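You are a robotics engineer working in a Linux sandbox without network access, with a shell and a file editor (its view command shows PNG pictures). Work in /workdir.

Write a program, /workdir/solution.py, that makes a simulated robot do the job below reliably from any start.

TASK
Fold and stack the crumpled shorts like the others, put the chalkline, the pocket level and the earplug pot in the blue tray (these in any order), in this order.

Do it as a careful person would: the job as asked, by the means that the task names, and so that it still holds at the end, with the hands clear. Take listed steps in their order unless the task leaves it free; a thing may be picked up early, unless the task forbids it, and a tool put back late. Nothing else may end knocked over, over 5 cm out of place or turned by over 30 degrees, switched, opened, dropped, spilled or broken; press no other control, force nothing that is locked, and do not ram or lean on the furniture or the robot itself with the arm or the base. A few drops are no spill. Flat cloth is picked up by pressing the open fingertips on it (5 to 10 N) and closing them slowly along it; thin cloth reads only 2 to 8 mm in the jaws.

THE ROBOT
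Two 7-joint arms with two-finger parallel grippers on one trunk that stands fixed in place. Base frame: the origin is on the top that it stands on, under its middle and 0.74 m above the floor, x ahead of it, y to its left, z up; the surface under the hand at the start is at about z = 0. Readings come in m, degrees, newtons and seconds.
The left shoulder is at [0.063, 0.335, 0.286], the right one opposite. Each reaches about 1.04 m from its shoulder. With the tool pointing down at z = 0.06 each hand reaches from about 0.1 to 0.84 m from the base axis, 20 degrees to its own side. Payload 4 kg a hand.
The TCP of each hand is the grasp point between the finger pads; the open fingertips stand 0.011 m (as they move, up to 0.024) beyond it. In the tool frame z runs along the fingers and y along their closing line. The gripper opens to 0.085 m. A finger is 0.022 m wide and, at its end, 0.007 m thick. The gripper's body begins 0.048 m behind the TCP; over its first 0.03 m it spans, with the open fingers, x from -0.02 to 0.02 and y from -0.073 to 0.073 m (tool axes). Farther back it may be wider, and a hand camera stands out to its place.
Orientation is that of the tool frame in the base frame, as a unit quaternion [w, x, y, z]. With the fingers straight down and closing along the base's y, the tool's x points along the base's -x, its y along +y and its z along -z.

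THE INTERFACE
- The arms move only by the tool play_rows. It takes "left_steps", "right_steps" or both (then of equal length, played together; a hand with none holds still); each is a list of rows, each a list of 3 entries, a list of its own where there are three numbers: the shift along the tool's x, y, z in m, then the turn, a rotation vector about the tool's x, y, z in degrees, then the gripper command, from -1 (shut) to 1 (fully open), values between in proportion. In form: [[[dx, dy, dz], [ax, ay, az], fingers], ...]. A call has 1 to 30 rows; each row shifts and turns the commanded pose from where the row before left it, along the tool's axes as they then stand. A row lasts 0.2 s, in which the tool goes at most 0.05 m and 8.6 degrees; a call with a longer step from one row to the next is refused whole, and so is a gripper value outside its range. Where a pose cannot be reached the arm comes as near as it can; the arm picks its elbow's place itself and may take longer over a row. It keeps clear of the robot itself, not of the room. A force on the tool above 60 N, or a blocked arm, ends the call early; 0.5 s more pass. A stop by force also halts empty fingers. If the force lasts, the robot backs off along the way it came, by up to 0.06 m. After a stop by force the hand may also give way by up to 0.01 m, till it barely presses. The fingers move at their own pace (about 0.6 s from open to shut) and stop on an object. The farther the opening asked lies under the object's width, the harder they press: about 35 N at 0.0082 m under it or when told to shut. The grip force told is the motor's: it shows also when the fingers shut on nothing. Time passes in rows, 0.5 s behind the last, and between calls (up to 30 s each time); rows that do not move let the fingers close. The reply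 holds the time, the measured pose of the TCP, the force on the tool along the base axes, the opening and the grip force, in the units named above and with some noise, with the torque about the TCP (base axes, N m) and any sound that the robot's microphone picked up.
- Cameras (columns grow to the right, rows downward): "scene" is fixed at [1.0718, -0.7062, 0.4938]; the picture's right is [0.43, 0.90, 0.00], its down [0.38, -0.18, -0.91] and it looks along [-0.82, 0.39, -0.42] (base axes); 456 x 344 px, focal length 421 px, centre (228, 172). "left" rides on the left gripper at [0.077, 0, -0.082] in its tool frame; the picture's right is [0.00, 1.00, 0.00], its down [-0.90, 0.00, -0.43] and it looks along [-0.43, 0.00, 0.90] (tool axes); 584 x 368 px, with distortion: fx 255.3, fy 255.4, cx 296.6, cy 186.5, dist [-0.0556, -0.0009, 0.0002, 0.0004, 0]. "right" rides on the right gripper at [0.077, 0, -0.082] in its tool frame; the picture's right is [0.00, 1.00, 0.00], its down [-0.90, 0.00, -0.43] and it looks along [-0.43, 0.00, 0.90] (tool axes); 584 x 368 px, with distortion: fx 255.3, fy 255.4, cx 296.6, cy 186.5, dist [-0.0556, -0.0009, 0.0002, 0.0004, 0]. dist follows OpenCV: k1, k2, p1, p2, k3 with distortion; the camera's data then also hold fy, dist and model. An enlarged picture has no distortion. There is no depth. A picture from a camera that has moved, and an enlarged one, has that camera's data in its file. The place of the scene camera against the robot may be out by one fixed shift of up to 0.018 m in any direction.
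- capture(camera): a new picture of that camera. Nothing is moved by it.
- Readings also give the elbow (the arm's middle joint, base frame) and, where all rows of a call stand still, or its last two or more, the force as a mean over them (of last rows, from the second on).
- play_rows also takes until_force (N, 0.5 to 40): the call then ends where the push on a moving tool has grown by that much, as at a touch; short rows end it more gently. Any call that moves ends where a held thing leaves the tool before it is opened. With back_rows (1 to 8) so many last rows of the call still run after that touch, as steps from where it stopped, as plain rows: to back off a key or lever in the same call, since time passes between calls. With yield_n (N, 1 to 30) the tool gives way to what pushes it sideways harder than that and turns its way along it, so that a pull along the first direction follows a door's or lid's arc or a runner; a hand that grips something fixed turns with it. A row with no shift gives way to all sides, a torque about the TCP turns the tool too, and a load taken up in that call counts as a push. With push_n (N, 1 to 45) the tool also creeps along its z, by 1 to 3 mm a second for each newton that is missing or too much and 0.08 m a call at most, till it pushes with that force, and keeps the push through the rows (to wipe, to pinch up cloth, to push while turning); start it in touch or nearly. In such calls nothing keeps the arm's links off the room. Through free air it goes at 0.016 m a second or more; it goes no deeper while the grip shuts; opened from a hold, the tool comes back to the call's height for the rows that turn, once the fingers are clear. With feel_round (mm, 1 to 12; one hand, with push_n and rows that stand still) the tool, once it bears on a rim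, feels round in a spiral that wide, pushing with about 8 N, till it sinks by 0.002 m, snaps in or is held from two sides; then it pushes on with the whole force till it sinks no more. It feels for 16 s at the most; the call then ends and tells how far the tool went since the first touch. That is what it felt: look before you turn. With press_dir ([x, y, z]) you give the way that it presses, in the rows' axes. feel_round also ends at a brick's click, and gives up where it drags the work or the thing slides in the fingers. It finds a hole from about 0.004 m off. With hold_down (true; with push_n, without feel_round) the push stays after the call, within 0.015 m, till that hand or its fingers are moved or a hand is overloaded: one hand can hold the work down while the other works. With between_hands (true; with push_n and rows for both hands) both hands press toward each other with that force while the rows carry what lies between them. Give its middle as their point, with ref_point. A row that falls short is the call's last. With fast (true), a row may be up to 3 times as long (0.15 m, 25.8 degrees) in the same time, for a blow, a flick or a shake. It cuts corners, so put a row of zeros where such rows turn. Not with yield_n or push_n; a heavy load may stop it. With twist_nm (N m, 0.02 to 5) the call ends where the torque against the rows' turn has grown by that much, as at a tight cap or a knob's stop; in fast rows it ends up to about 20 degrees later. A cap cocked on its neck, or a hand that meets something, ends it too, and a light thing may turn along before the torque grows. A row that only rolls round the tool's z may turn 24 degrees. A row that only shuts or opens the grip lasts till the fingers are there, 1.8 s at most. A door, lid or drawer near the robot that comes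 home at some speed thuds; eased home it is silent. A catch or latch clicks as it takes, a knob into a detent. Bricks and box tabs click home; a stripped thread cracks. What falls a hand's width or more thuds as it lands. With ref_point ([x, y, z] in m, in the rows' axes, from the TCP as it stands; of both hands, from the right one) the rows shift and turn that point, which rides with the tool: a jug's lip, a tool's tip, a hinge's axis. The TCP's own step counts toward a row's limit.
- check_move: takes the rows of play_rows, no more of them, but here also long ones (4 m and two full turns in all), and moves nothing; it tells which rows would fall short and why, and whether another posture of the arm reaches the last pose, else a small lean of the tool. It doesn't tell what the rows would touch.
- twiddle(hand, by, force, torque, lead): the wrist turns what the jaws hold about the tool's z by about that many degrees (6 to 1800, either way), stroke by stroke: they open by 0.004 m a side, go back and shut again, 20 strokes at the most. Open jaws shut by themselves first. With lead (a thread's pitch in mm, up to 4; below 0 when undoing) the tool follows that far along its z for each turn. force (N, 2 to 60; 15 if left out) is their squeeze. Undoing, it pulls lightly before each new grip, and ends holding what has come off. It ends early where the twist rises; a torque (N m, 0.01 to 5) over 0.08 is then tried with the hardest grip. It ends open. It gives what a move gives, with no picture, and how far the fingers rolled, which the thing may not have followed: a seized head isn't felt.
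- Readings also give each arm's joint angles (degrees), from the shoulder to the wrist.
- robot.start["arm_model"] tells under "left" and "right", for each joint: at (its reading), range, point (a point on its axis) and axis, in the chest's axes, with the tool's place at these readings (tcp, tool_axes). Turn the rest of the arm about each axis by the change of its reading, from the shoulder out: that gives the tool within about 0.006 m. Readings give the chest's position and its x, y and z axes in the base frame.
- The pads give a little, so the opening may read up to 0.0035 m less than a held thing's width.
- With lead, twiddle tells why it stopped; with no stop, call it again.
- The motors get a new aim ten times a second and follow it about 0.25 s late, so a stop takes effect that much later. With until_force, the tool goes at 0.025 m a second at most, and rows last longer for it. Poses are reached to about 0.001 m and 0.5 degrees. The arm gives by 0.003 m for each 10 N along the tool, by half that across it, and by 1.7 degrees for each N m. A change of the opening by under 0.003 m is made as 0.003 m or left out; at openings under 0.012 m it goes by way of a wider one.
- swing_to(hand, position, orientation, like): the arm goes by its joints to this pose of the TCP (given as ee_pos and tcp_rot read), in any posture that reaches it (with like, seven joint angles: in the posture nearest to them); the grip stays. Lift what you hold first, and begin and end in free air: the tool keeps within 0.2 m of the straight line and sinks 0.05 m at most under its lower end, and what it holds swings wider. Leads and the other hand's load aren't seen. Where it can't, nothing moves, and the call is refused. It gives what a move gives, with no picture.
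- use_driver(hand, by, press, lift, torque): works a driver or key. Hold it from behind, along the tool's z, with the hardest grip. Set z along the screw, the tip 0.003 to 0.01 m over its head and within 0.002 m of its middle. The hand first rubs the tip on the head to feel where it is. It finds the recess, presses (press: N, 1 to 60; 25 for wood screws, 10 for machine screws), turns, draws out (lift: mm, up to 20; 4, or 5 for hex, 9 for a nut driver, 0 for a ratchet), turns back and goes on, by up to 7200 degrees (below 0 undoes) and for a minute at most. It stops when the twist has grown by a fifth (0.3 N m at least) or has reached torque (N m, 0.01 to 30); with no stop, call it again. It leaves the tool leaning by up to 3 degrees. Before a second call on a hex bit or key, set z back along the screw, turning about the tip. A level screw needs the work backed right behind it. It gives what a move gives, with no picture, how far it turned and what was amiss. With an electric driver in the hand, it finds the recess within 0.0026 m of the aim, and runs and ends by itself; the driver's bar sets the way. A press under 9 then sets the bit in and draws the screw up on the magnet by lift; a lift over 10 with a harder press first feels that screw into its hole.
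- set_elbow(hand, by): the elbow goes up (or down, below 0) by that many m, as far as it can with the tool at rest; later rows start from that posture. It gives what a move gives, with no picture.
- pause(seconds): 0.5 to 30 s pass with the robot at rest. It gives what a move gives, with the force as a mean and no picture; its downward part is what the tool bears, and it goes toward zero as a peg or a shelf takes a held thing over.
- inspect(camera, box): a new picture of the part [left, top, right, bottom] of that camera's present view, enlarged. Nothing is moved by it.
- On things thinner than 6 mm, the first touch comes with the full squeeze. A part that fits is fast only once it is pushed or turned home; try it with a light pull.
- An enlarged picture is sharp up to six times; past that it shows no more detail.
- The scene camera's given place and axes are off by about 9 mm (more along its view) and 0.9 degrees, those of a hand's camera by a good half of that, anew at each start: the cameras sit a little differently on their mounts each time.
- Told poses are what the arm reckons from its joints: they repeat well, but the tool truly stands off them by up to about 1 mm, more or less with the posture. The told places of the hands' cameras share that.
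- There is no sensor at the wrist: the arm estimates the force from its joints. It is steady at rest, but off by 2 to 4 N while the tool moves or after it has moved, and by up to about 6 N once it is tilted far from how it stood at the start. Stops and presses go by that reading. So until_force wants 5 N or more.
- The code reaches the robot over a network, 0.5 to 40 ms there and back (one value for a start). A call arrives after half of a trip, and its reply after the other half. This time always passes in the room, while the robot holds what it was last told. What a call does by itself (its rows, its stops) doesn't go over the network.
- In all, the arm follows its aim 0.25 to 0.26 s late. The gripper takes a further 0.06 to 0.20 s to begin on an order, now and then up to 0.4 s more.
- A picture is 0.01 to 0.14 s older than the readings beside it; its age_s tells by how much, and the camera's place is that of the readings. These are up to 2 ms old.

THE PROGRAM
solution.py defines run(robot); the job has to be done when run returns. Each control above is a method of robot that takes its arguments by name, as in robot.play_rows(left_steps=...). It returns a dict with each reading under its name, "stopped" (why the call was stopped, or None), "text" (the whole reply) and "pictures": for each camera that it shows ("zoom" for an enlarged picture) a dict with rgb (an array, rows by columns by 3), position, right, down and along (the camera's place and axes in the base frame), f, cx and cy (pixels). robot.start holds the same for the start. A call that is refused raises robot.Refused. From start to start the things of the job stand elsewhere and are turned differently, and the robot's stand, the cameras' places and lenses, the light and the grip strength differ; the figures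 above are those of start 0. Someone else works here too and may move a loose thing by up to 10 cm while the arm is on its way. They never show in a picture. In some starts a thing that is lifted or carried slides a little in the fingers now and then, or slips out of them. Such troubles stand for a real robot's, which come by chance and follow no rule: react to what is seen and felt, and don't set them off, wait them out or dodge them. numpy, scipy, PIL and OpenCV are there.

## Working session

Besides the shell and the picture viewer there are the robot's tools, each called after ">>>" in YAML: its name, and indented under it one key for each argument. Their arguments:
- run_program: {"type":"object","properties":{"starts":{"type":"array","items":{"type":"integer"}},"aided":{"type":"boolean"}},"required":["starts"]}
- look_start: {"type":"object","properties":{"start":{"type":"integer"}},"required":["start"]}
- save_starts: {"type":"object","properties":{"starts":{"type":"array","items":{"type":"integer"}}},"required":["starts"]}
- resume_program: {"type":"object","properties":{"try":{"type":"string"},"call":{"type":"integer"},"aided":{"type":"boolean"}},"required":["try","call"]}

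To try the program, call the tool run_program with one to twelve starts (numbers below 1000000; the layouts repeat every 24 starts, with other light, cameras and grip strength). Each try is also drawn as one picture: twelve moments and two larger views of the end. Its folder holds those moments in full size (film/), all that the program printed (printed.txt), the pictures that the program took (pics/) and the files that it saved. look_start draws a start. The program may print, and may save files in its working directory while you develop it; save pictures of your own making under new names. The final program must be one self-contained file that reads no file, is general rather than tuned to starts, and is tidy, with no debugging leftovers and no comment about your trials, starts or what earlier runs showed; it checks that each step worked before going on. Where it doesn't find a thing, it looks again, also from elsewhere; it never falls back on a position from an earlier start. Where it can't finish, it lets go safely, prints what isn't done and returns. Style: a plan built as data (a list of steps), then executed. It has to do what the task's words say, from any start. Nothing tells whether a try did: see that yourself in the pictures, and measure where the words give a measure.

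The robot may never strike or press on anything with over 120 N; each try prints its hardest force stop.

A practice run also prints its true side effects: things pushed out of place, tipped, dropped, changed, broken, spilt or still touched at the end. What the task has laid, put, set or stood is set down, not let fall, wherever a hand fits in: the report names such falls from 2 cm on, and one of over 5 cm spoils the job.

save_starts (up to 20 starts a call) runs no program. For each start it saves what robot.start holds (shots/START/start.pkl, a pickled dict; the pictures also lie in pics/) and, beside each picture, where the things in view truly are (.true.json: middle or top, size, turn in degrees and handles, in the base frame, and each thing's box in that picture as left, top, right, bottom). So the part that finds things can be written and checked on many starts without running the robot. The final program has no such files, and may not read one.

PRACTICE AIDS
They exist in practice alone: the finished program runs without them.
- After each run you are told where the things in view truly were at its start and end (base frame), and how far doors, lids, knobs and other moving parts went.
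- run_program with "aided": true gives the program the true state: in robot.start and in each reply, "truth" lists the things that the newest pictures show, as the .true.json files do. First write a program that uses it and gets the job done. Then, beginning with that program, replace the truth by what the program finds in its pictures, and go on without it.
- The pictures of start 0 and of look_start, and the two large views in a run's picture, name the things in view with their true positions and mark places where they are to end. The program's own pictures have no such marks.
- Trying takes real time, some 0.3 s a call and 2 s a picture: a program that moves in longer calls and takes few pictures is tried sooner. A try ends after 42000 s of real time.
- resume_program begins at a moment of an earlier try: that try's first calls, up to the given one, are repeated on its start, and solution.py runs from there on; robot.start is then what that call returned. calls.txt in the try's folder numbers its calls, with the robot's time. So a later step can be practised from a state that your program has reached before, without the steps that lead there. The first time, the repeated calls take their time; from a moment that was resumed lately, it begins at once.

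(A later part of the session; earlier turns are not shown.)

View /workdir/v/m0.png

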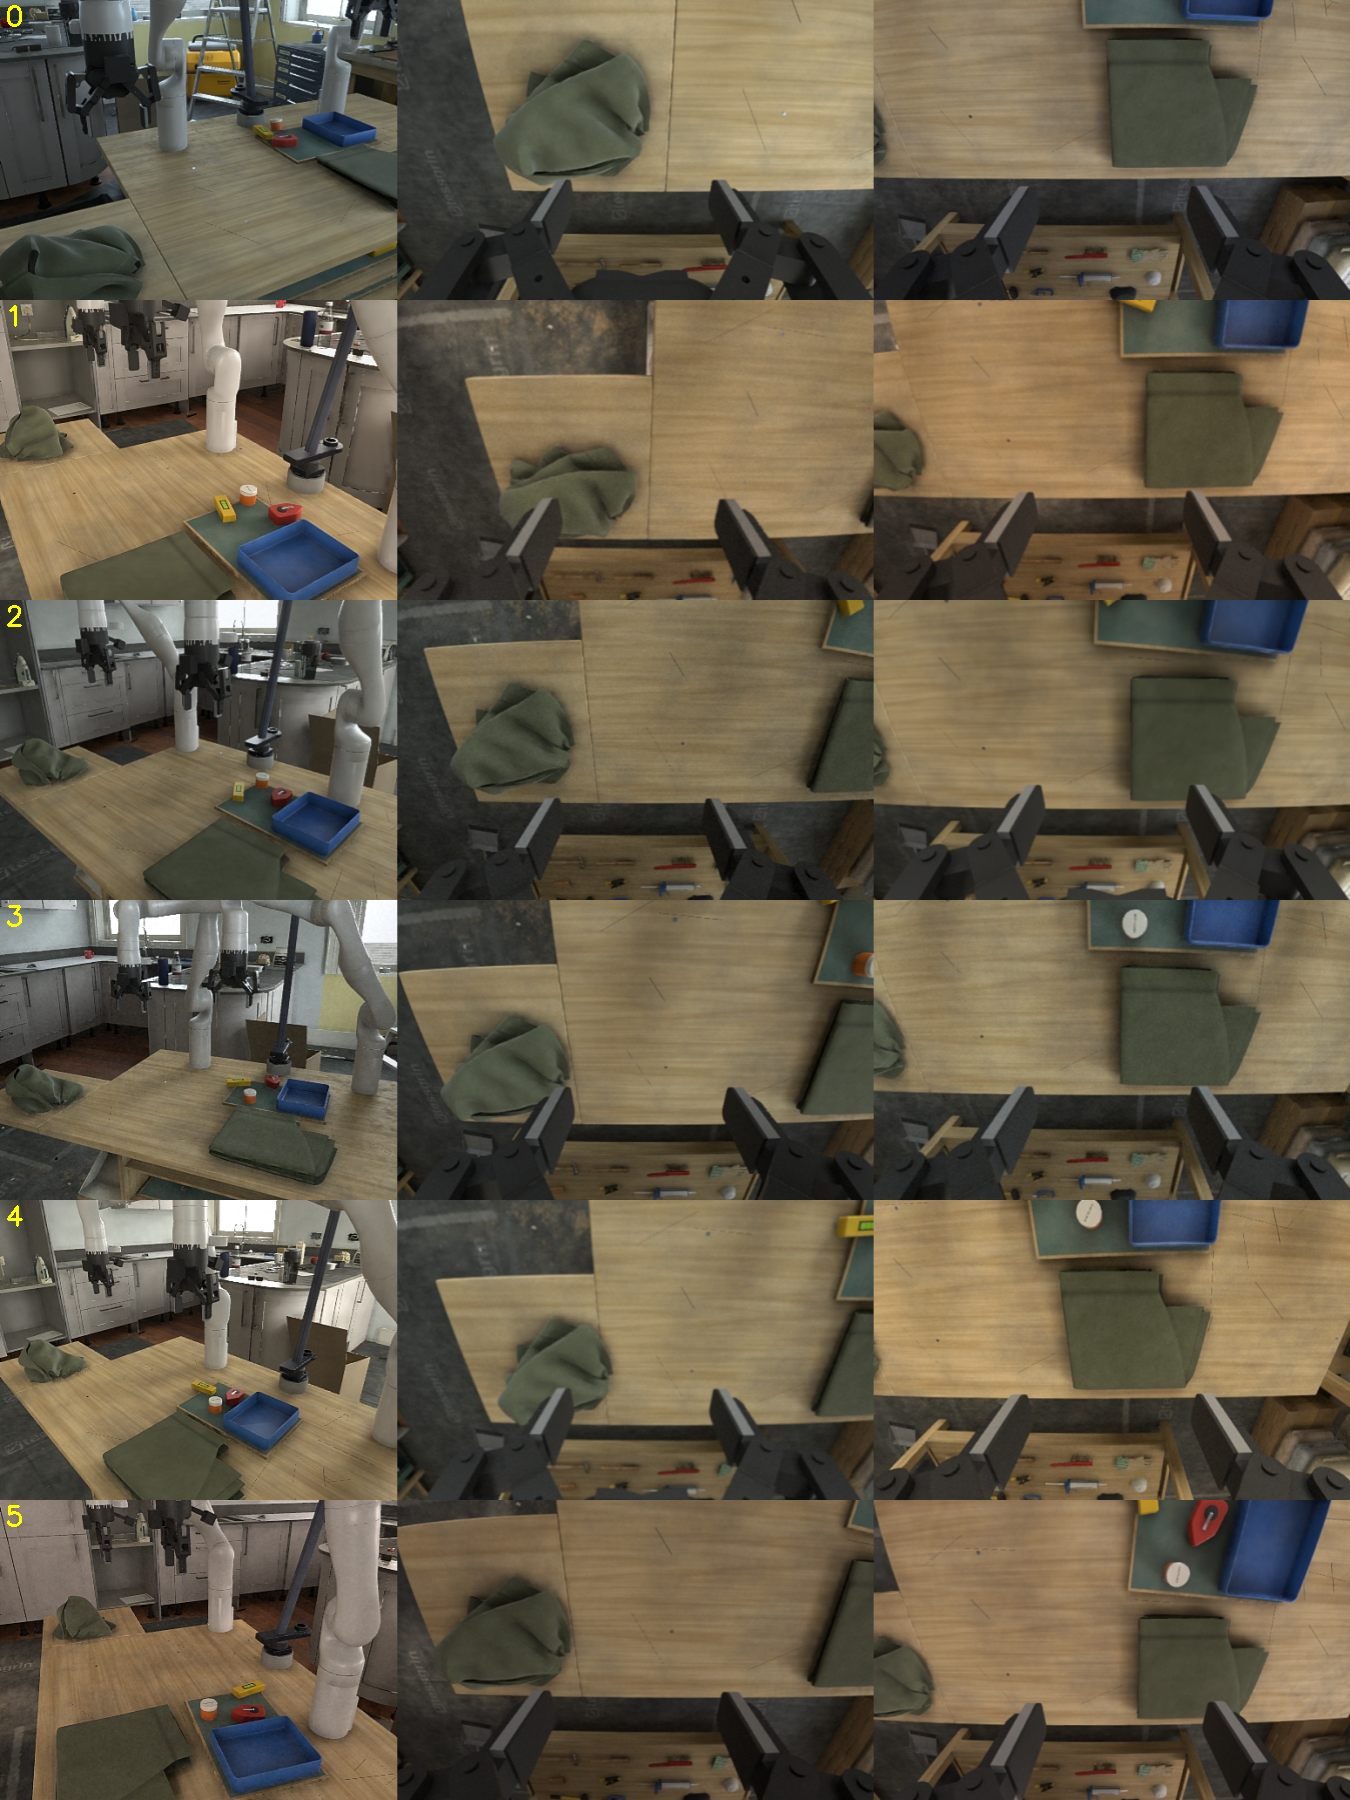

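```bash
cd /workdir; cat > mont2.py <<'E'
import pickle, numpy as np, cv2, json
rows=[]
def ortho(p,x0,x1,y0,y1,res,z=0.0):
    xs=np.arange(x1,x0,-res); ys=np.arange(y1,y0,-res)
    X,Y=np.meshgrid(xs,ys,indexing='ij')
    P=np.stack([X,Y,np.full_like(X,z)],-1)-p['position']
    a=P@p['along']; u=P@p['right']/a; v=P@p['down']/a
    r2=u*u+v*v
    k=p.get('dist',np.zeros(5))
    s=1+k[0]*r2+k[1]*r2*r2
    U=u*s*p['f']+p['cx']; V=v*s*p.get('fy',p['f'])+p['cy']
    U[(a<0)|(r2>3)]=-10
    return cv2.remap(p['rgb'],U.astype('f4'),V.astype('f4'),cv2.INTER_CUBIC)
ims=[]
for s in range(24):
    d=pickle.load(open(f'shots/{s}/start.pkl','rb'))
    t=json.load(open(f'shots/{s}/pics/000_scene.true.json'))['things'][0]
    c=np.array(t['centre'])
    print(s,t['centre'],[np.round(np.array(k)-c,3)[:2].tolist() for k in t['own_corners']],np.round(np.array(t['neck'])-c,3))
    im=ortho(d['pictures']['right'],c[0]-.2,c[0]+.2,c[1]-.2,c[1]+.2,0.0016,0.03)[:250,:250].copy()
    cv2.putText(im,str(s),(5,25),0,0.9,(255,255,0),2)
    ims.append(im)
cv2.imwrite('v/heaps.png',np.vstack([np.hstack(ims[i*6:i*6+6]) for i in range(4)])[:,:,::-1])
E
python3 mont2.py
```

```text
0 [0.526, -0.709, 0.033] [[0.052, 0.004], [0.017, 0.118], [-0.091, 0.103], [-0.079, -0.048]] [-0.036  0.071 -0.032]
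1 [0.576, -0.66, 0.033] [[0.048, -0.021], [0.073, 0.094], [-0.028, 0.135], [-0.092, -0.003]] [ 0.004  0.08  -0.032]
2 [0.557, -0.561, 0.033] [[0.052, 0.009], [0.007, 0.119], [-0.099, 0.095], [-0.075, -0.054]] [-0.042  0.068 -0.032]
3 [0.568, -0.73, 0.033] [[0.052, 0.003], [0.021, 0.117], [-0.087, 0.106], [-0.081, -0.045]] [-0.034  0.072 -0.032]
4 [0.566, -0.799, 0.033] [[0.052, 0.012], [0.002, 0.119], [-0.103, 0.091], [-0.071, -0.058]] [-0.045  0.066 -0.032]
5 [0.576, -0.529, 0.033] [[0.053, -0.001], [0.03, 0.115], [-0.079, 0.112], [-0.084, -0.039]] [-0.028  0.075 -0.032]
6 [0.561, -0.472, 0.033] [[0.052, 0.002], [0.022, 0.117], [-0.087, 0.107], [-0.081, -0.045]] [-0.033  0.072 -0.032]
7 [0.499, -0.502, 0.033] [[0.05, -0.017], [0.064, 0.1], [-0.041, 0.131], [-0.092, -0.012]] [-0.004  0.079 -0.032]
8 [0.561, -0.752, 0.033] [[0.049, -0.021], [0.072, 0.095], [-0.03, 0.134], [-0.092, -0.005]] [ 0.002  0.08  -0.032]
9 [0.496, -0.781, 0.033] [[0.051, -0.014], [0.059, 0.104], [-0.046, 0.13], [-0.091, -0.015]] [-0.007  0.08  -0.032]
10 [0.491, -0.586, 0.033] [[0.052, -0.012], [0.052, 0.107], [-0.055, 0.125], [-0.089, -0.022]] [-0.013  0.078 -0.032]
11 [0.581, -0.848, 0.033] [[0.049, -0.018], [0.066, 0.099], [-0.038, 0.132], [-0.092, -0.01]] [-0.002  0.079 -0.032]
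12 [0.519, -0.532, 0.033] [[0.05, -0.015], [0.058, 0.103], [-0.048, 0.129], [-0.091, -0.016]] [-0.008  0.079 -0.032]
13 [0.559, -0.54, 0.033] [[0.053, -0.006], [0.04, 0.112], [-0.069, 0.118], [-0.086, -0.032]] [-0.021  0.076 -0.032]
14 [0.558, -0.558, 0.033] [[0.045, -0.028], [0.085, 0.083], [-0.01, 0.137], [-0.092, 0.009]] [ 0.014  0.078 -0.032]
15 [0.489, -0.587, 0.033] [[0.053, -0.004], [0.038, 0.113], [-0.07, 0.118], [-0.086, -0.033]] [-0.023  0.077 -0.032]
16 [0.495, -0.501, 0.033] [[0.051, -0.012], [0.053, 0.106], [-0.054, 0.126], [-0.09, -0.021]] [-0.012  0.079 -0.032]
17 [0.553, -0.565, 0.033] [[0.052, -0.007], [0.043, 0.111], [-0.066, 0.12], [-0.087, -0.03]] [-0.02   0.077 -0.032]
18 [0.516, -0.754, 0.033] [[0.047, -0.024], [0.077, 0.091], [-0.023, 0.136], [-0.093, 0.001]] [ 0.007  0.079 -0.032]
19 [0.508, -0.572, 0.033] [[0.05, -0.016], [0.062, 0.102], [-0.043, 0.13], [-0.091, -0.013]] [-0.005  0.079 -0.032]
20 [0.521, -0.569, 0.033] [[0.052, -0.002], [0.033, 0.115], [-0.077, 0.115], [-0.085, -0.037]] [-0.027  0.076 -0.032]
21 [0.397, -0.747, 0.033] [[0.052, -0.002], [0.032, 0.115], [-0.077, 0.115], [-0.085, -0.037]] [-0.027  0.076 -0.032]
22 [0.504, -0.807, 0.033] [[0.052, -0.011], [0.051, 0.108], [-0.057, 0.125], [-0.089, -0.024]] [-0.014  0.078 -0.032]
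23 [0.549, -0.578, 0.033] [[0.052, -0.001], [0.032, 0.115], [-0.077, 0.114], [-0.085, -0.037]] [-0.027  0.076 -0.032]
```

View /workdir/v/heaps.png

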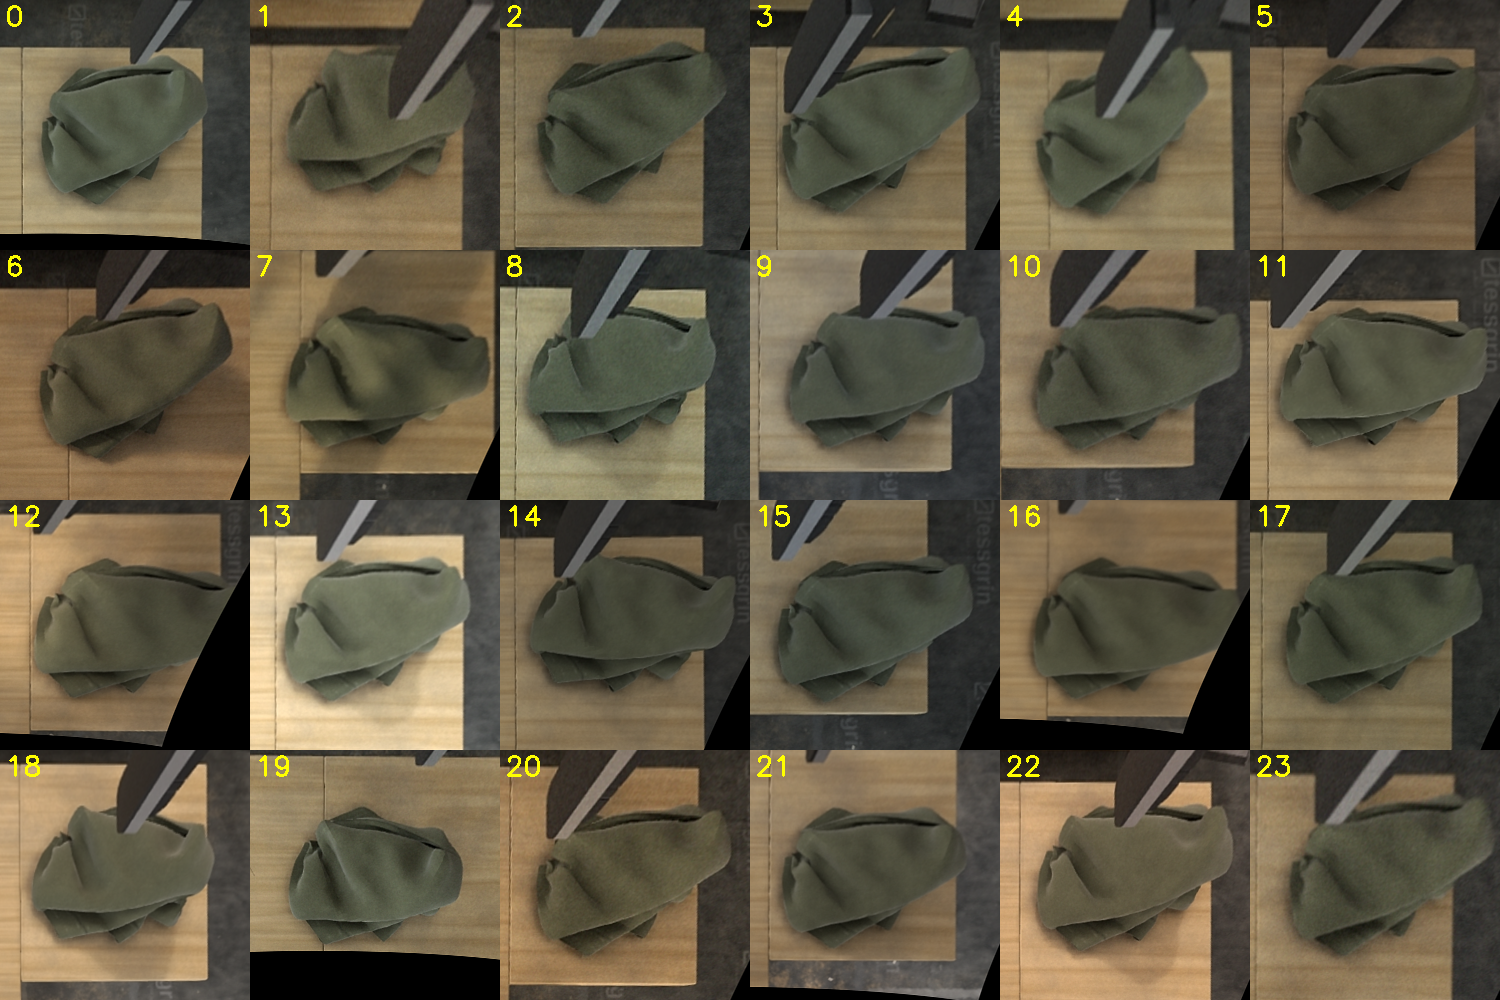

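```bash
cd /workdir; mkdir -p dev; cat > dev/lib0.py <<'E'
import numpy as np, cv2, pickle, time
from scipy.spatial.transform import Rotation as Rot, Slerp
np.set_printoptions(precision=3, suppress=True, linewidth=200)
DOWN = np.diag([-1.0, 1.0, -1.0])
def rz(a): return Rot.from_euler('z', a, degrees=True).as_matrix()
def ry(a): return Rot.from_euler('y', a, degrees=True).as_matrix()
def rx(a): return Rot.from_euler('x', a, degrees=True).as_matrix()
def ori(yaw=0, pitch=0, roll=0):
    """pitch>0: fingers lean back toward the robot (camera looks straight down at 25.5); roll>0: fingers to +y"""
    return rz(yaw) @ ry(pitch) @ rx(roll) @ DOWN
def qmat(q): return Rot.from_quat([q[1], q[2], q[3], q[0]]).as_matrix()
def mquat(R):
    q = Rot.from_matrix(R).as_quat(); return [float(q[3]), float(q[0]), float(q[1]), float(q[2])]
H = ('left', 'right')
class Bot:
    def __init__(s, robot):
        s.r = robot; s.last = robot.start; s.n = 0
        s.grip = {h: (1.0 if s.last[h+'_width'] > 0.08 else -1.0 if s.last[h+'_grip_force']>5 or s.last[h+'_width']<0.01 else s.last[h+'_width']/0.0425-1) for h in H}
    def pos(s, h): return np.array(s.last[h+'_ee_pos'], float)
    def rot(s, h): return qmat(s.last[h+'_tcp_rot'])
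    def take(s, r):
        if 'left_ee_pos' in r: s.last = r
        if r.get('stopped'): print('STOP', r['stopped'])
        return r
    def move(s, left=None, right=None, speed=0.2, turn=40, grip=None, settle=0, **kw):
        """left/right: list of (pos, R) waypoints, the same number for both"""
        ways = {h: w for h, w in zip(H, (left, right)) if w is not None}
        ways = {h: ([w] if isinstance(w, tuple) else w) for h, w in ways.items()}
        if grip: s.grip.update(grip)
        cur = {h: (s.pos(h), s.rot(h)) for h in ways}
        rows = {h: [] for h in ways}
        for i in range(len(next(iter(ways.values())))):
            n = 1; tg = {}
            for h in ways:
                p, R = ways[h][i]
                p = cur[h][0] if p is None else np.array(p, float); R = cur[h][1] if R is None else R
                tg[h] = (p, R)
                n = max(n, np.linalg.norm(p-cur[h][0])/(speed*0.2), np.degrees(Rot.from_matrix(cur[h][1].T@R).magnitude())/(turn*0.2))
            n = int(np.ceil(n-1e-6))
            for h in ways:
                p0, R0 = cur[h]; p1, R1 = tg[h]
                w = Rot.from_matrix(R0.T@R1).as_rotvec()/n
                for k in range(n):
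                    Rk = R0@Rot.from_rotvec(w*k).as_matrix()
                    rows[h].append([(Rk.T@(p1-p0)/n).tolist(), np.degrees(w).tolist(), s.grip[h]])
                cur[h] = tg[h]
        for h in ways: rows[h] += [[[0,0,0],[0,0,0],s.grip[h]]]*settle
        N = len(next(iter(rows.values())))
        for a in range(0, N, 30):
            r = s.take(s.r.play_rows(**{h+'_steps': rows[h][a:a+30] for h in ways}, **kw))
            if r['stopped']: break
        for h in ways:
            e = np.linalg.norm(s.pos(h)-cur[h][0])
            if e > 0.005 and not r['stopped']: print('short', h, round(e,3), s.pos(h), cur[h][0])
        return r
    def still(s, hands, grips, **kw):
        r = s.take(s.r.play_rows(**{h+'_steps': [[[0,0,0],[0,0,0],g] for g in grips] for h in hands}, **kw))
        for h in hands: s.grip[h] = grips[-1]
        return r
    def pic(s, cam, name=None):
        r = s.r.capture(camera=cam)
        p = r['pictures'][cam]
        if name: pickle.dump((p, r.get('truth')), open(name+'.pkl','wb'))
        return p
    def zoom(s, cam, box, name=None):
        r = s.r.inspect(camera=cam, box=box)
        p = r['pictures']['zoom']
        if name: pickle.dump((p, r.get('truth')), open(name+'.pkl','wb'))
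        return p
    def view(s, cam_pos, yaw=0, pitch=25.5):
        R = ori(yaw, pitch)
        return (np.array(cam_pos)-R@np.array([0.077,0,-0.082]), R)
E
cat > dev/e1.py <<'E'
def run(robot):
    b = Bot(robot)
    print(robot.start['truth'])
    r=b.move(left=b.view([0.56,0.2,0.45]), right=b.view([0.58,-0.66,0.40]))
    print(r.keys()); print(r['text']); print(r.get('pictures',{}).keys())
    b.pic('left','a'); b.pic('right','b')
    b.zoom('left',[180,70,420,280],'az'); b.zoom('right',[170,60,430,290],'bz')
    r=b.move(left=b.view([0.45,0.45,0.2],yaw=-70,pitch=-15), right=b.view([0.55,-0.38,0.2],yaw=-90,pitch=-20))
    print(r['text'])
    b.pic('left','c'); b.pic('right','d')
    b.zoom('right',[170,60,430,290],'dz')
    r=b.move(left=b.view([0.25,0.2,0.22],yaw=0,pitch=-20), right=b.view([0.3,-0.66,0.2],yaw=0,pitch=-20))
    print(r['text'])
    b.pic('left','e'); b.pic('right','f')
    b.zoom('right',[170,60,430,290],'fz')
    r=b.move(left=b.view([0.3,0.0,0.65],yaw=0,pitch=20), right=b.view([0.4,-0.4,0.65],yaw=0,pitch=20))
    print(r['text'])
    b.pic('left','g'); b.pic('right','h')
E
cat dev/lib0.py dev/e1.py > solution.py
```

```text
(no output)
```

>>> run_program:
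  starts: [1]
  aided: true

```text
start 1: the program ran to its end; ended at 13 s after 16 calls; force stops 0; side effects: none; picture: runs/004_start1/film.png
truly, at the start (base frame, m): green work shorts middle [0.576, -0.66, 0.033], its own corners (two of the hem, then the upper outer ends) [[0.624, -0.681, 0.001], [0.649, -0.566, 0.001], [0.548, -0.525, 0.003], [0.484, -0.663, 0.003]], the middle of its top edge [0.58, -0.58, 0.001], 18% lying open; chalkline middle [0.164, 0.099, 0.023], turned 167.0 degrees; blue tray top [0.269, 0.237, 0.013], turned 1.0 degrees; pocket level middle [0.277, 0.002, 0.019], turned 71.0 degrees; earplug pot middle [0.201, -0.002, 0.029], turned -107.0 degrees; folded green shorts middle [0.544, 0.194, 0.024], turned 91.0 degrees; folded green shorts middle [0.563, 0.208, 0.008], turned 89.0 degrees
truly, at the end (base frame, m): green work shorts middle [0.576, -0.66, 0.033], its own corners (two of the hem, then the upper outer ends) [[0.624, -0.681, 0.001], [0.649, -0.566, 0.001], [0.548, -0.525, 0.003], [0.484, -0.663, 0.003]], the middle of its top edge [0.58, -0.58, 0.001], 18% lying open; chalkline middle [0.164, 0.099, 0.023], turned 167.0 degrees; blue tray top [0.269, 0.237, 0.013], turned 1.0 degrees; pocket level middle [0.277, 0.002, 0.019], turned 71.0 degrees; earplug pot middle [0.201, -0.002, 0.029], turned -107.0 degrees
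[0.465, -0.214, 0.297]
right hand out of reach, approached as far as the arm can: row 10 (row 10: joint 6, 7 at its end (1 is at the shoulder); short by 0.004 m and 2.0 degrees)
left joints allow a turn about the tool's z of: [0.0, -360.0]
right joints allow a turn about the tool's z of: [0.0, -360.0]
chest position: [-0.0, -0.0001, 0.2859]
chest axes: [[1.0, 0.0, 0.0], [0.0, 1.0, 0.0], [0.0, 0.0, 1.0]]
time: 9.1
left_ee_pos: [0.3503, 0.2003, 0.1689]
left_tcp_rot: [0.174, 0.0, 0.985, -0.002]
left_ft_force: [-0.3, -0.8, 0.5]
left_wrist_torque: [0.25, 0.09, -0.04]
left_width: 0.0853
left_grip_force: 0.0
left_joint angles: [-31.9, 22.5, -82.6, 135.9, 60.6, 43.3, 85.7]
left_elbow: [0.1862, 0.4209, 0.6769]
right_ee_pos: [0.4001, -0.6586, 0.1492]
right_tcp_rot: [0.175, 0.004, 0.985, 0.0]
right_ft_force: [1.0, 1.4, 1.6]
right_wrist_torque: [-0.03, 0.19, 0.14]
right_width: 0.0853
right_grip_force: 0.0
right_joint angles: [-6.0, 52.7, 84.9, 111.5, -74.9, 81.0, -65.5]
right_elbow: [0.3961, -0.376, 0.536]
left joints allow a turn about the tool's z of: [110.0, -290.0]
right joints allow a turn about the tool's z of: [110.0, -360.0]
chest position: [-0.0, -0.0001, 0.2859]
chest axes: [[1.0, 0.0, 0.0], [0.0, 1.0, 0.0], [0.0, 0.0, 1.0]]
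short left 0.082 [0.345 0.038 0.474] [0.344 0.    0.547]
short right 0.104 [ 0.436 -0.456  0.46 ] [ 0.444 -0.4    0.547]
time: 13.1
left_ee_pos: [0.3447, 0.0376, 0.4742]
left_tcp_rot: [-0.107, 0.003, 0.994, 0.001]
left_ft_force: [1.1, 0.2, 0.4]
left_wrist_torque: [-0.03, 0.15, -0.04]
left_width: 0.0853
left_grip_force: 0.1
left_joint angles: [24.9, 24.8, -30.5, 48.1, 2.8, 117.7, 127.6]
left_elbow: [0.2199, 0.2629, 0.6691]
left hand out of reach, approached as far as the arm can: row 10 (row 10: joint 6 at its end (1 is at the shoulder); short by 0.01 m and 1.0 degrees)
right_ee_pos: [0.4357, -0.4563, 0.4601]
right_tcp_rot: [-0.1, 0.0, 0.995, 0.0]
right_ft_force: [0.0, 0.1, 0.6]
right_wrist_torque: [0.1, -0.17, -0.01]
right_width: 0.0853
right_grip_force: 0.2
right_joint angles: [7.2, 23.7, 44.3, 54.0, -10.8, 117.7, -148.3]
right_elbow: [0.2329, -0.3149, 0.6691]
right hand out of reach, approached as far as the arm can: row 10 (row 10: joint 6 at its end (1 is at the shoulder); short by 0.025 m and 2.0 degrees)
left joints allow a turn about the tool's z of: [50.0, -310.0]
right joints allow a turn about the tool's z of: [20.0, -340.0]
chest position: [-0.0, -0.0001, 0.2859]
chest axes: [[1.0, 0.0, 0.0], [0.0, 1.0, 0.0], [0.0, 0.0, 1.0]]
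```

```bash
cd /workdir; ls -R runs/004_start1 | head -70; cat runs/004_start1/calls.txt; head -50 runs/004_start1/printed.txt | cut -c1-600
```

```text
runs/004_start1:
a.pkl
az.pkl
b.pkl
bz.pkl
c.pkl
calls.txt
d.pkl
dz.pkl
e.pkl
f.pkl
film
film.png
fz.pkl
g.pkl
h.pkl
pics
printed.txt
solution.py

runs/004_start1/film:
00_0s.png
01_0s.png
02_6s.png
03_6s.png
04_6s.png
05_6s.png
06_13s.png
07_13s.png
08_13s.png
09_13s.png
10_13s.png
11_13s.png

runs/004_start1/pics:
000_left.json
000_left.png
000_right.json
000_right.png
000_scene.json
000_scene.png
002_left.json
002_left.png
003_right.json
003_right.png
004_zoom.json
004_zoom.png
005_zoom.json
005_zoom.png
008_left.json
008_left.png
009_right.json
009_right.png
010_zoom.json
010_zoom.png
012_left.json
012_left.png
013_right.json
013_right.png
014_zoom.json
014_zoom.png
017_left.json
017_left.png
018_right.json
018_right.png
1 1.9 s play_rows
2 1.9 s capture
3 1.9 s capture
4 2.0 s inspect
5 2.0 s inspect
6 5.8 s play_rows
7 5.8 s capture
8 5.8 s capture
9 5.8 s inspect
10 9.1 s play_rows
11 9.1 s capture
12 9.1 s capture
13 9.2 s inspect
14 13.1 s play_rows
15 13.1 s capture
16 13.2 s capture
[{'name': 'green work shorts', 'centre': [0.576, -0.66, 0.033], 'corners': [[0.478, -0.57, 0.01], [0.511, -0.768, 0.001], [0.703, -0.658, 0.011], [0.625, -0.533, 0.007]], 'top_z': 0.123, 'own_corners': [[0.624, -0.681, 0.001], [0.649, -0.566, 0.001], [0.548, -0.525, 0.003], [0.484, -0.663, 0.003]], 'lies_open': 0.18, 'neck': [0.58, -0.58, 0.001]}, {'name': 'chalkline', 'centre': [0.164, 0.099, 0.023], 'size': [0.082, 0.05, 0.028], 'yaw': 167.0, 'tilt': 0, 'foot_top_z': [0.009, 0.037]}, {'name': 'blue tray', 'top': [0.269, 0.237, 0.013], 'size': [0.18, 0.14], 'yaw': 1.0}, {'name': 'pocket level
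short left 0.098 [0.545 0.116 0.354] [0.594 0.2   0.343]
short right 0.075 [ 0.552 -0.618  0.293] [ 0.614 -0.66   0.293]
dict_keys(['stopped', 'text', 'time', 'left_ee_pos', 'left_tcp_rot', 'left_ft_force', 'left_wrist_torque', 'left_width', 'left_grip_force', 'left_joint angles', 'left_elbow', 'left hand out of reach, approached as far as the arm can', 'right_ee_pos', 'right_tcp_rot', 'right_ft_force', 'right_wrist_torque', 'right_width', 'right_grip_force', 'right_joint angles', 'right_elbow', "left joints allow a turn about the tool's z of", "right joints allow a turn about the tool's z of", 'chest position', 'chest axes', 'truth', 'pictures'])
time: 1.9
left_ee_pos: [0.5446, 0.1162, 0.3545]
left_tcp_rot: [-0.135, -0.002, 0.991, -0.005]
left_ft_force: [1.7, -0.7, 0.9]
left_wrist_torque: [0.01, 0.34, 0.03]
left_width: 0.0853
left_grip_force: 0.1
left_joint angles: [16.9, 46.0, -13.0, 31.3, 2.1, 117.1, 153.4]
left_elbow: [0.35, 0.2478, 0.5789]
left hand out of reach, approached as far as the arm can: row 5 (row 5: joint 6 at its end (1 is at the shoulder); short by 0.021 m and 3.0 degrees)
right_ee_pos: [0.5518, -0.618, 0.293]
right_tcp_rot: [-0.157, 0.0, 0.988, -0.001]
right_ft_force: [0.3, -0.1, -0.7]
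right_wrist_torque: [-0.01, 0.15, 0.03]
right_width: 0.0853
right_grip_force: 0.1
right_joint angles: [-21.4, 55.5, 25.0, 23.8, -10.4, 117.6, -144.9]
right_elbow: [0.3819, -0.4629, 0.522]
left joints allow a turn about the tool's z of: [20.0, -330.0]
right joints allow a turn about the tool's z of: [30.0, -330.0]
chest position: [-0.0, -0.0001, 0.2859]
chest axes: [[1.0, 0.0, 0.0], [0.0, 1.0, 0.0], [0.0, 0.0, 1.0]]
dict_keys([])
short left 0.076 [0.497 0.304 0.19 ] [0.483 0.36  0.141]
short right 0.05 [ 0.55  -0.515  0.185] [ 0.55  -0.48   0.149]
time: 5.8
left_ee_pos: [0.4973, 0.3044, 0.1902]
left_tcp_rot: [0.048, 0.451, 0.889, -0.06]
left_ft_force: [0.1, -0.8, 1.0]
left_wrist_torque: [0.12, 0.04, 0.04]
left_width: 0.0853
left_grip_force: 0.2
left_joint angles: [-45.0, 69.0, -103.1, 99.0, 63.9, 90.5, 175.3]
left_elbow: [0.3269, 0.616, 0.4419]
right_ee_pos: [0.5496, -0.515, 0.1847]
right_tcp_rot: [0.052, 0.549, 0.828, -0.097]
right_ft_force: [-0.7, -0.1, -0.2]
right_wrist_torque: [0.24, -0.03, 0.13]
right_width: 0.0853
right_grip_force: 0.0
right_joint angles: [18.1, 87.8, 128.2, 86.0, -83.9, 116.8, -175.1]
right_elbow: [0.465, -0.214, 0.297]
right hand out of reach, approached as far as the arm can: row 10 (row 10: joint 6, 7 at its end (1 is at the shoulder); short by 0.004 m and 2.0 degrees)
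left joints allow a turn about the tool's z of: [0.0, -360.0]
right joints allow a turn about the tool's z of: [0.0, -360.0]
chest position: [-0.0, -0.0001, 0.2859]
```

```bash
cd /workdir; cat > mk.py <<'E'
import sys, cv2, numpy as np
# usage: mk.py out cols width files...
out,cols,w=sys.argv[1],int(sys.argv[2]),int(sys.argv[3])
ims=[cv2.imread(f) for f in sys.argv[4:]]
ims=[cv2.resize(i,(w,int(i.shape[0]*w/i.shape[1])),interpolation=cv2.INTER_AREA if i.shape[1]>w else cv2.INTER_CUBIC) for i in ims]
h=max(i.shape[0] for i in ims)
for i,f in zip(ims,sys.argv[4:]): cv2.putText(i,f.split('/')[-1][:-4],(4,16),0,0.5,(0,255,255),1)
ims=[np.pad(i,((0,h-i.shape[0]),(0,0),(0,0))) for i in ims]
while len(ims)%cols: ims.append(np.zeros_like(ims[0]))
cv2.imwrite(out,np.vstack([np.hstack(ims[i:i+cols]) for i in range(0,len(ims),cols)]))
E
cd runs/004_start1/pics; python3 -c "
import cv2
for f in ['004','005','010']: print(cv2.imread(f+'_zoom.png').shape)"; cat 004_zoom.json; python3 /workdir/mk.py /workdir/v/a.png 2 700 004_zoom.png 005_zoom.png 008_left.png 010_zoom.png 012_left.png 014_zoom.png
```

```text
(372, 584, 3)
(372, 584, 3)
(372, 584, 3)
{"position": [0.493, 0.1155, 0.454], "right": [-0.0056, 1.0, -0.0076], "down": [0.9851, 0.0068, 0.172], "along": [0.172, -0.0065, -0.9851], "f": 441.9, "cx": 286.0, "cy": 206.9, "age_s": 0.039}
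```

View /workdir/v/a.png

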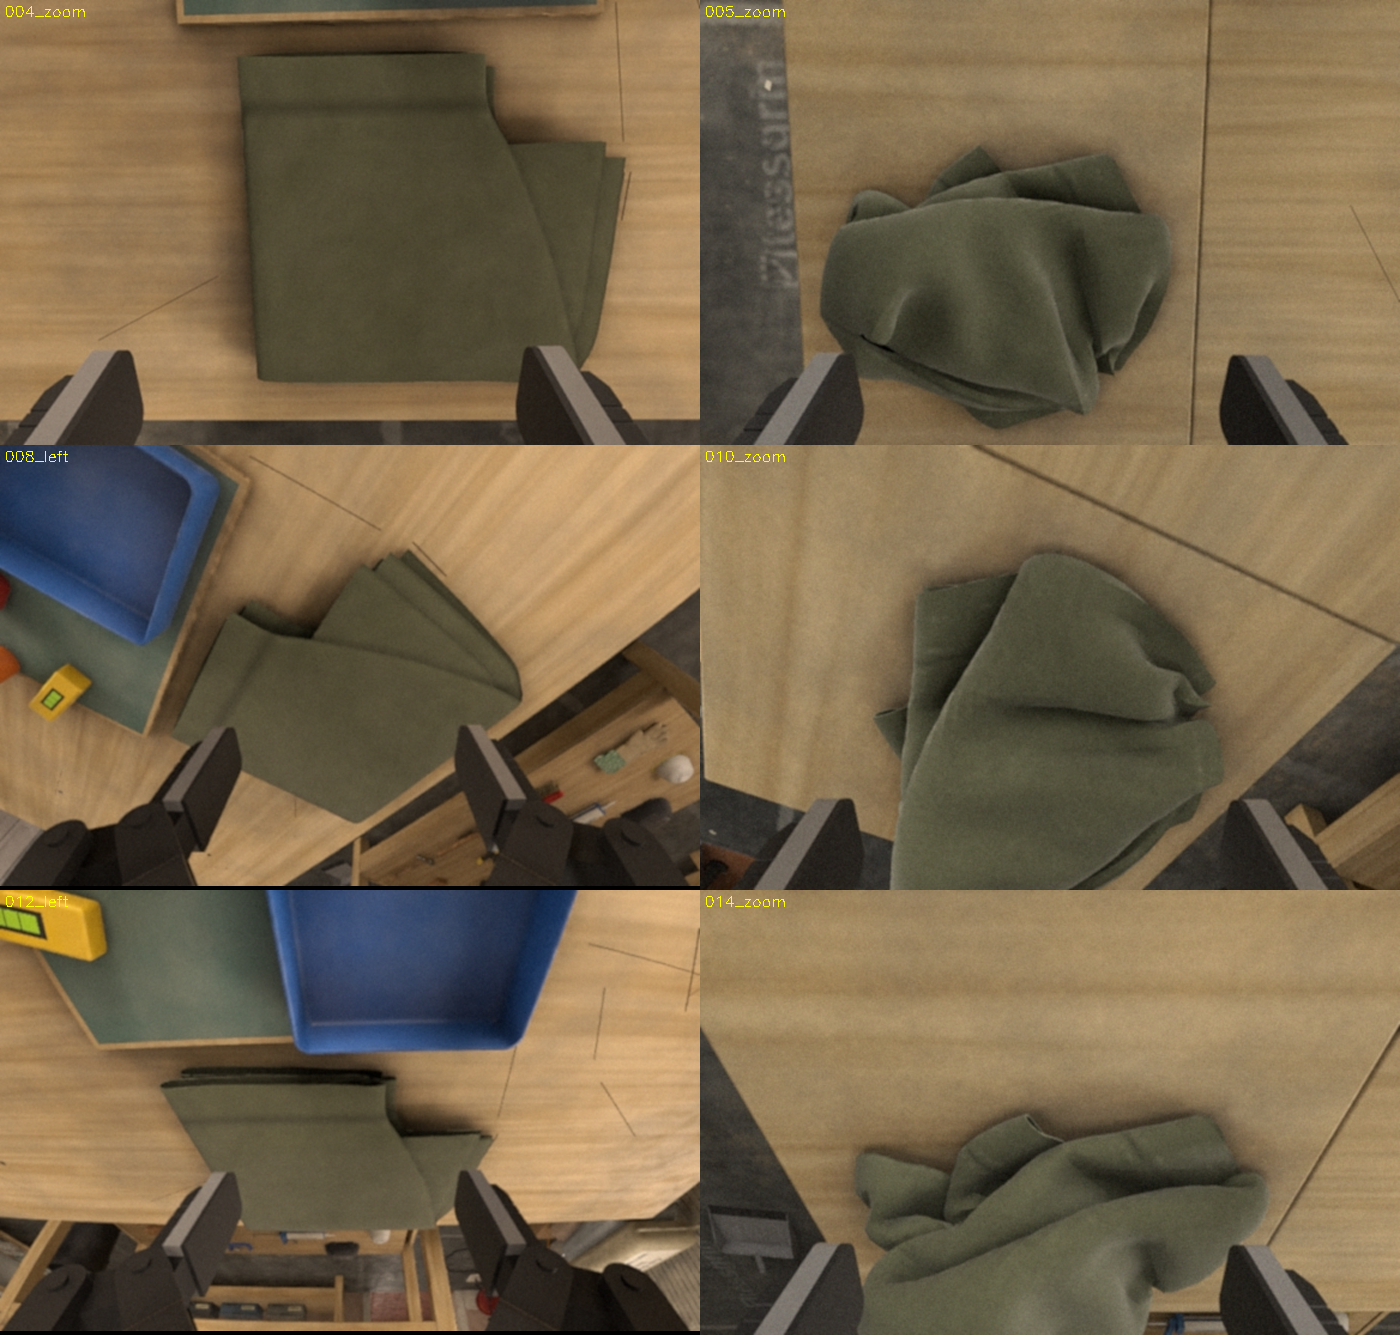

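```bash
cd /workdir; cat > dev/vz.py <<'E'
import pickle, numpy as np, cv2, json
def proj(p,P):
    P=np.asarray(P,float)-np.asarray(p['position'])
    a=P@np.asarray(p['along']); u=P@np.asarray(p['right'])/a; v=P@np.asarray(p['down'])/a
    r2=u*u+v*v
    k=p.get('dist',np.zeros(5))
    s=1+k[0]*r2+k[1]*r2*r2
    U=(u*s+2*k[2]*u*v+k[3]*(r2+2*u*u))*p['f']+p['cx']; V=(v*s+k[2]*(r2+2*v*v)+2*k[3]*u*v)*p.get('fy',p['f'])+p['cy']
    bad=(a<0)|(r2>3)
    return np.where(bad,-10,U),np.where(bad,-10,V)
def ortho(p,x0,x1,y0,y1,res,z=0.0,grid=0.05,pts=None):
    xs=np.arange(x1,x0,-res); ys=np.arange(y1,y0,-res)
    X,Y=np.meshgrid(xs,ys,indexing='ij')
    U,V=proj(p,np.stack([X,Y,np.full_like(X,z)],-1))
    im=cv2.remap(p['rgb'],U.astype('f4'),V.astype('f4'),cv2.INTER_CUBIC)
    if grid:
        for x in np.arange(np.ceil(x0/grid),x1/grid)*grid:
            r=int(round((x1-x)/res)); cv2.putText(im,'%.2f'%x,(0,r+4),0,0.4,(255,255,0),1)
            for y in np.arange(np.ceil(y0/grid),y1/grid)*grid:
                c=int(round((y1-y)/res)); cv2.circle(im,(c,r),1,(255,255,255),-1)
        for y in np.arange(np.ceil(y0/grid),y1/grid)*grid:
            if grid/res>35 or round(y/grid)%2==0: cv2.putText(im,'%.2f'%y,(int((y1-y)/res)-15,10),0,0.4,(255,255,0),1)
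    for i,q in enumerate(pts if pts is not None else []):
        c=(int(round((y1-q[1])/res)),int(round((x1-q[0])/res)))
        cv2.circle(im,c,3,(255,0,0),-1); cv2.putText(im,str(i),(c[0]+4,c[1]),0,0.5,(255,80,80),1)
    return im
def load(f):
    if f.endswith('.pkl'): return pickle.load(open(f,'rb'))
    p=json.load(open(f[:-4]+'.json')); p['rgb']=cv2.imread(f)[:,:,::-1].copy()
    for k in ('position','right','down','along','dist'):
        if k in p: p[k]=np.array(p[k])
    return p
def keypts(t):
    for x in t or []:
        if 'own_corners' in x: return x['own_corners']+[x['neck']]
def save(f,ims,cols=None):
    cols=cols or len(ims)
    h=max(i.shape[0] for i in ims); w=max(i.shape[1] for i in ims)
    ims=[np.pad(i,((0,h-i.shape[0]),(0,w-i.shape[1]),(0,0))) for i in ims]
    while len(ims)%cols: ims.append(np.zeros_like(ims[0]))
    cv2.imwrite(f,np.vstack([np.hstack(ims[i:i+cols]) for i in range(0,len(ims),cols)])[:,:,::-1])
E
cat > t.py <<'E'
import sys; sys.path.insert(0,'dev')
from vz import *
d='runs/004_start1/'
p,t=load(d+'az.pkl'); a=ortho(p,0.37,0.75,0.0,0.4,0.0006,0.032)
p,t=load(d+'fz.pkl'); b=ortho(p,0.40,0.78,-0.85,-0.45,0.0006,0.003,pts=keypts(t))
p,t=load(d+'g.pkl'); c=ortho(p,-0.1,0.8,-0.4,0.6,0.0015,0.0,grid=0.1)
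p,t=load(d+'h.pkl'); e=ortho(p,-0.1,0.8,-0.95,0.05,0.0015,0.0,grid=0.1)
save('v/a.png',[a,b,c,e],2)
E
python3 t.py
```

```text
(no output)
```

View /workdir/v/a.png

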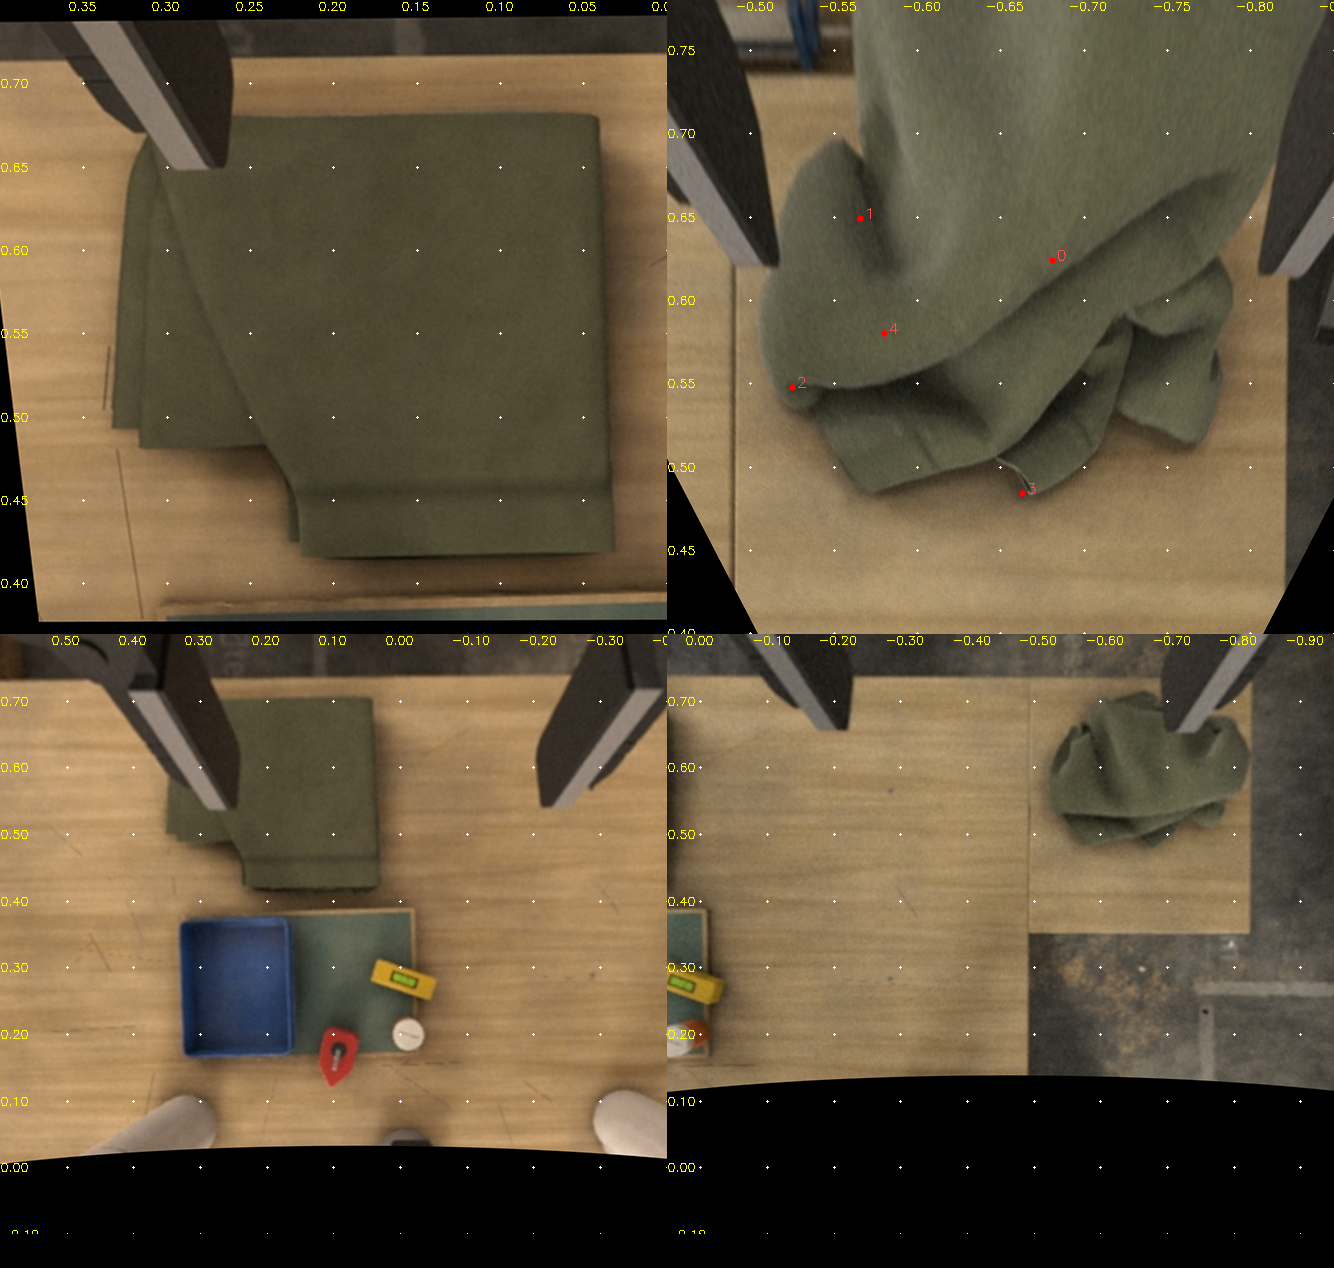

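```bash
cd /workdir; cat >> dev/lib0.py <<'E'
    def pinch(s, spots, opening=0.04, z0=0.0, push=7, above=0.06):
        """spots: {hand: (xy, R)}"""
        g = opening/0.0425-1
        s.move(**{h: (np.r_[xy[:2], z0+0.024]-R[:,2]*above, R) for h,(xy,R) in spots.items()}, grip={h:g for h in spots})
        s.move(**{h: (np.r_[xy[:2], z0+0.035], R) for h,(xy,R) in spots.items()})
        for h,(xy,R) in spots.items():
            r = s.move(**{h: (np.r_[xy[:2], z0+0.005], R)}, until_force=5, speed=0.025)
            print('touch', h, s.pos(h), r[h+'_ft_force'], r[h+'_width'])
            r = s.still([h], list(np.linspace(g,-1,8))+[-1,-1], push_n=push)
            print('shut', h, s.pos(h), r[h+'_ft_force'], r[h+'_width'], r[h+'_grip_force'])
def shorts(r):
    for x in r.get('truth') or []:
        if 'own_corners' in x: return x
def show(b, tag=''):
    x = shorts(b.r.capture(camera='scene'))
    print(tag, b.last['time'], x and {k: x[k] for k in x if k not in ('name','box')})
    return x
E
cat > dev/e2.py <<'E'
def run(robot):
    b = Bot(robot)
    x = shorts(robot.start); c = np.array(x['own_corners'][3]); m=np.array(x['centre'])
    d = (m-c)[:2]; d/=np.linalg.norm(d)
    b.pinch({'right': (c[:2]+d*0.012, ori(0,0))}, opening=0.04)
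    b.pic('right','a')
    b.move(right=(b.pos('right')+[0,0,0.1],None), speed=0.1)
    print(b.last['right_width'], b.last['right_ft_force'])
    b.pic('right','b')
    b.move(right=[([0.45,-0.6,0.35],ori(0,-10)), ([0.5,-0.35,0.72],ori(0,-60))], left=[b.view([0.4,0.2,0.4],pitch=0), b.view([0.5,0.25,0.42],yaw=-30,pitch=-20)], settle=5)
    print(b.last['text'])
    show(b)
    r=b.take(robot.swing_to(hand='left', position=[0.5,0.15,0.35], orientation=mquat(ori(-90,-64.5))))
    print(r['text'])
    b.pic('left','c'); b.pic('right','d')
    show(b)
E
cat dev/lib0.py dev/e2.py > solution.py
```

```text
(no output)
```

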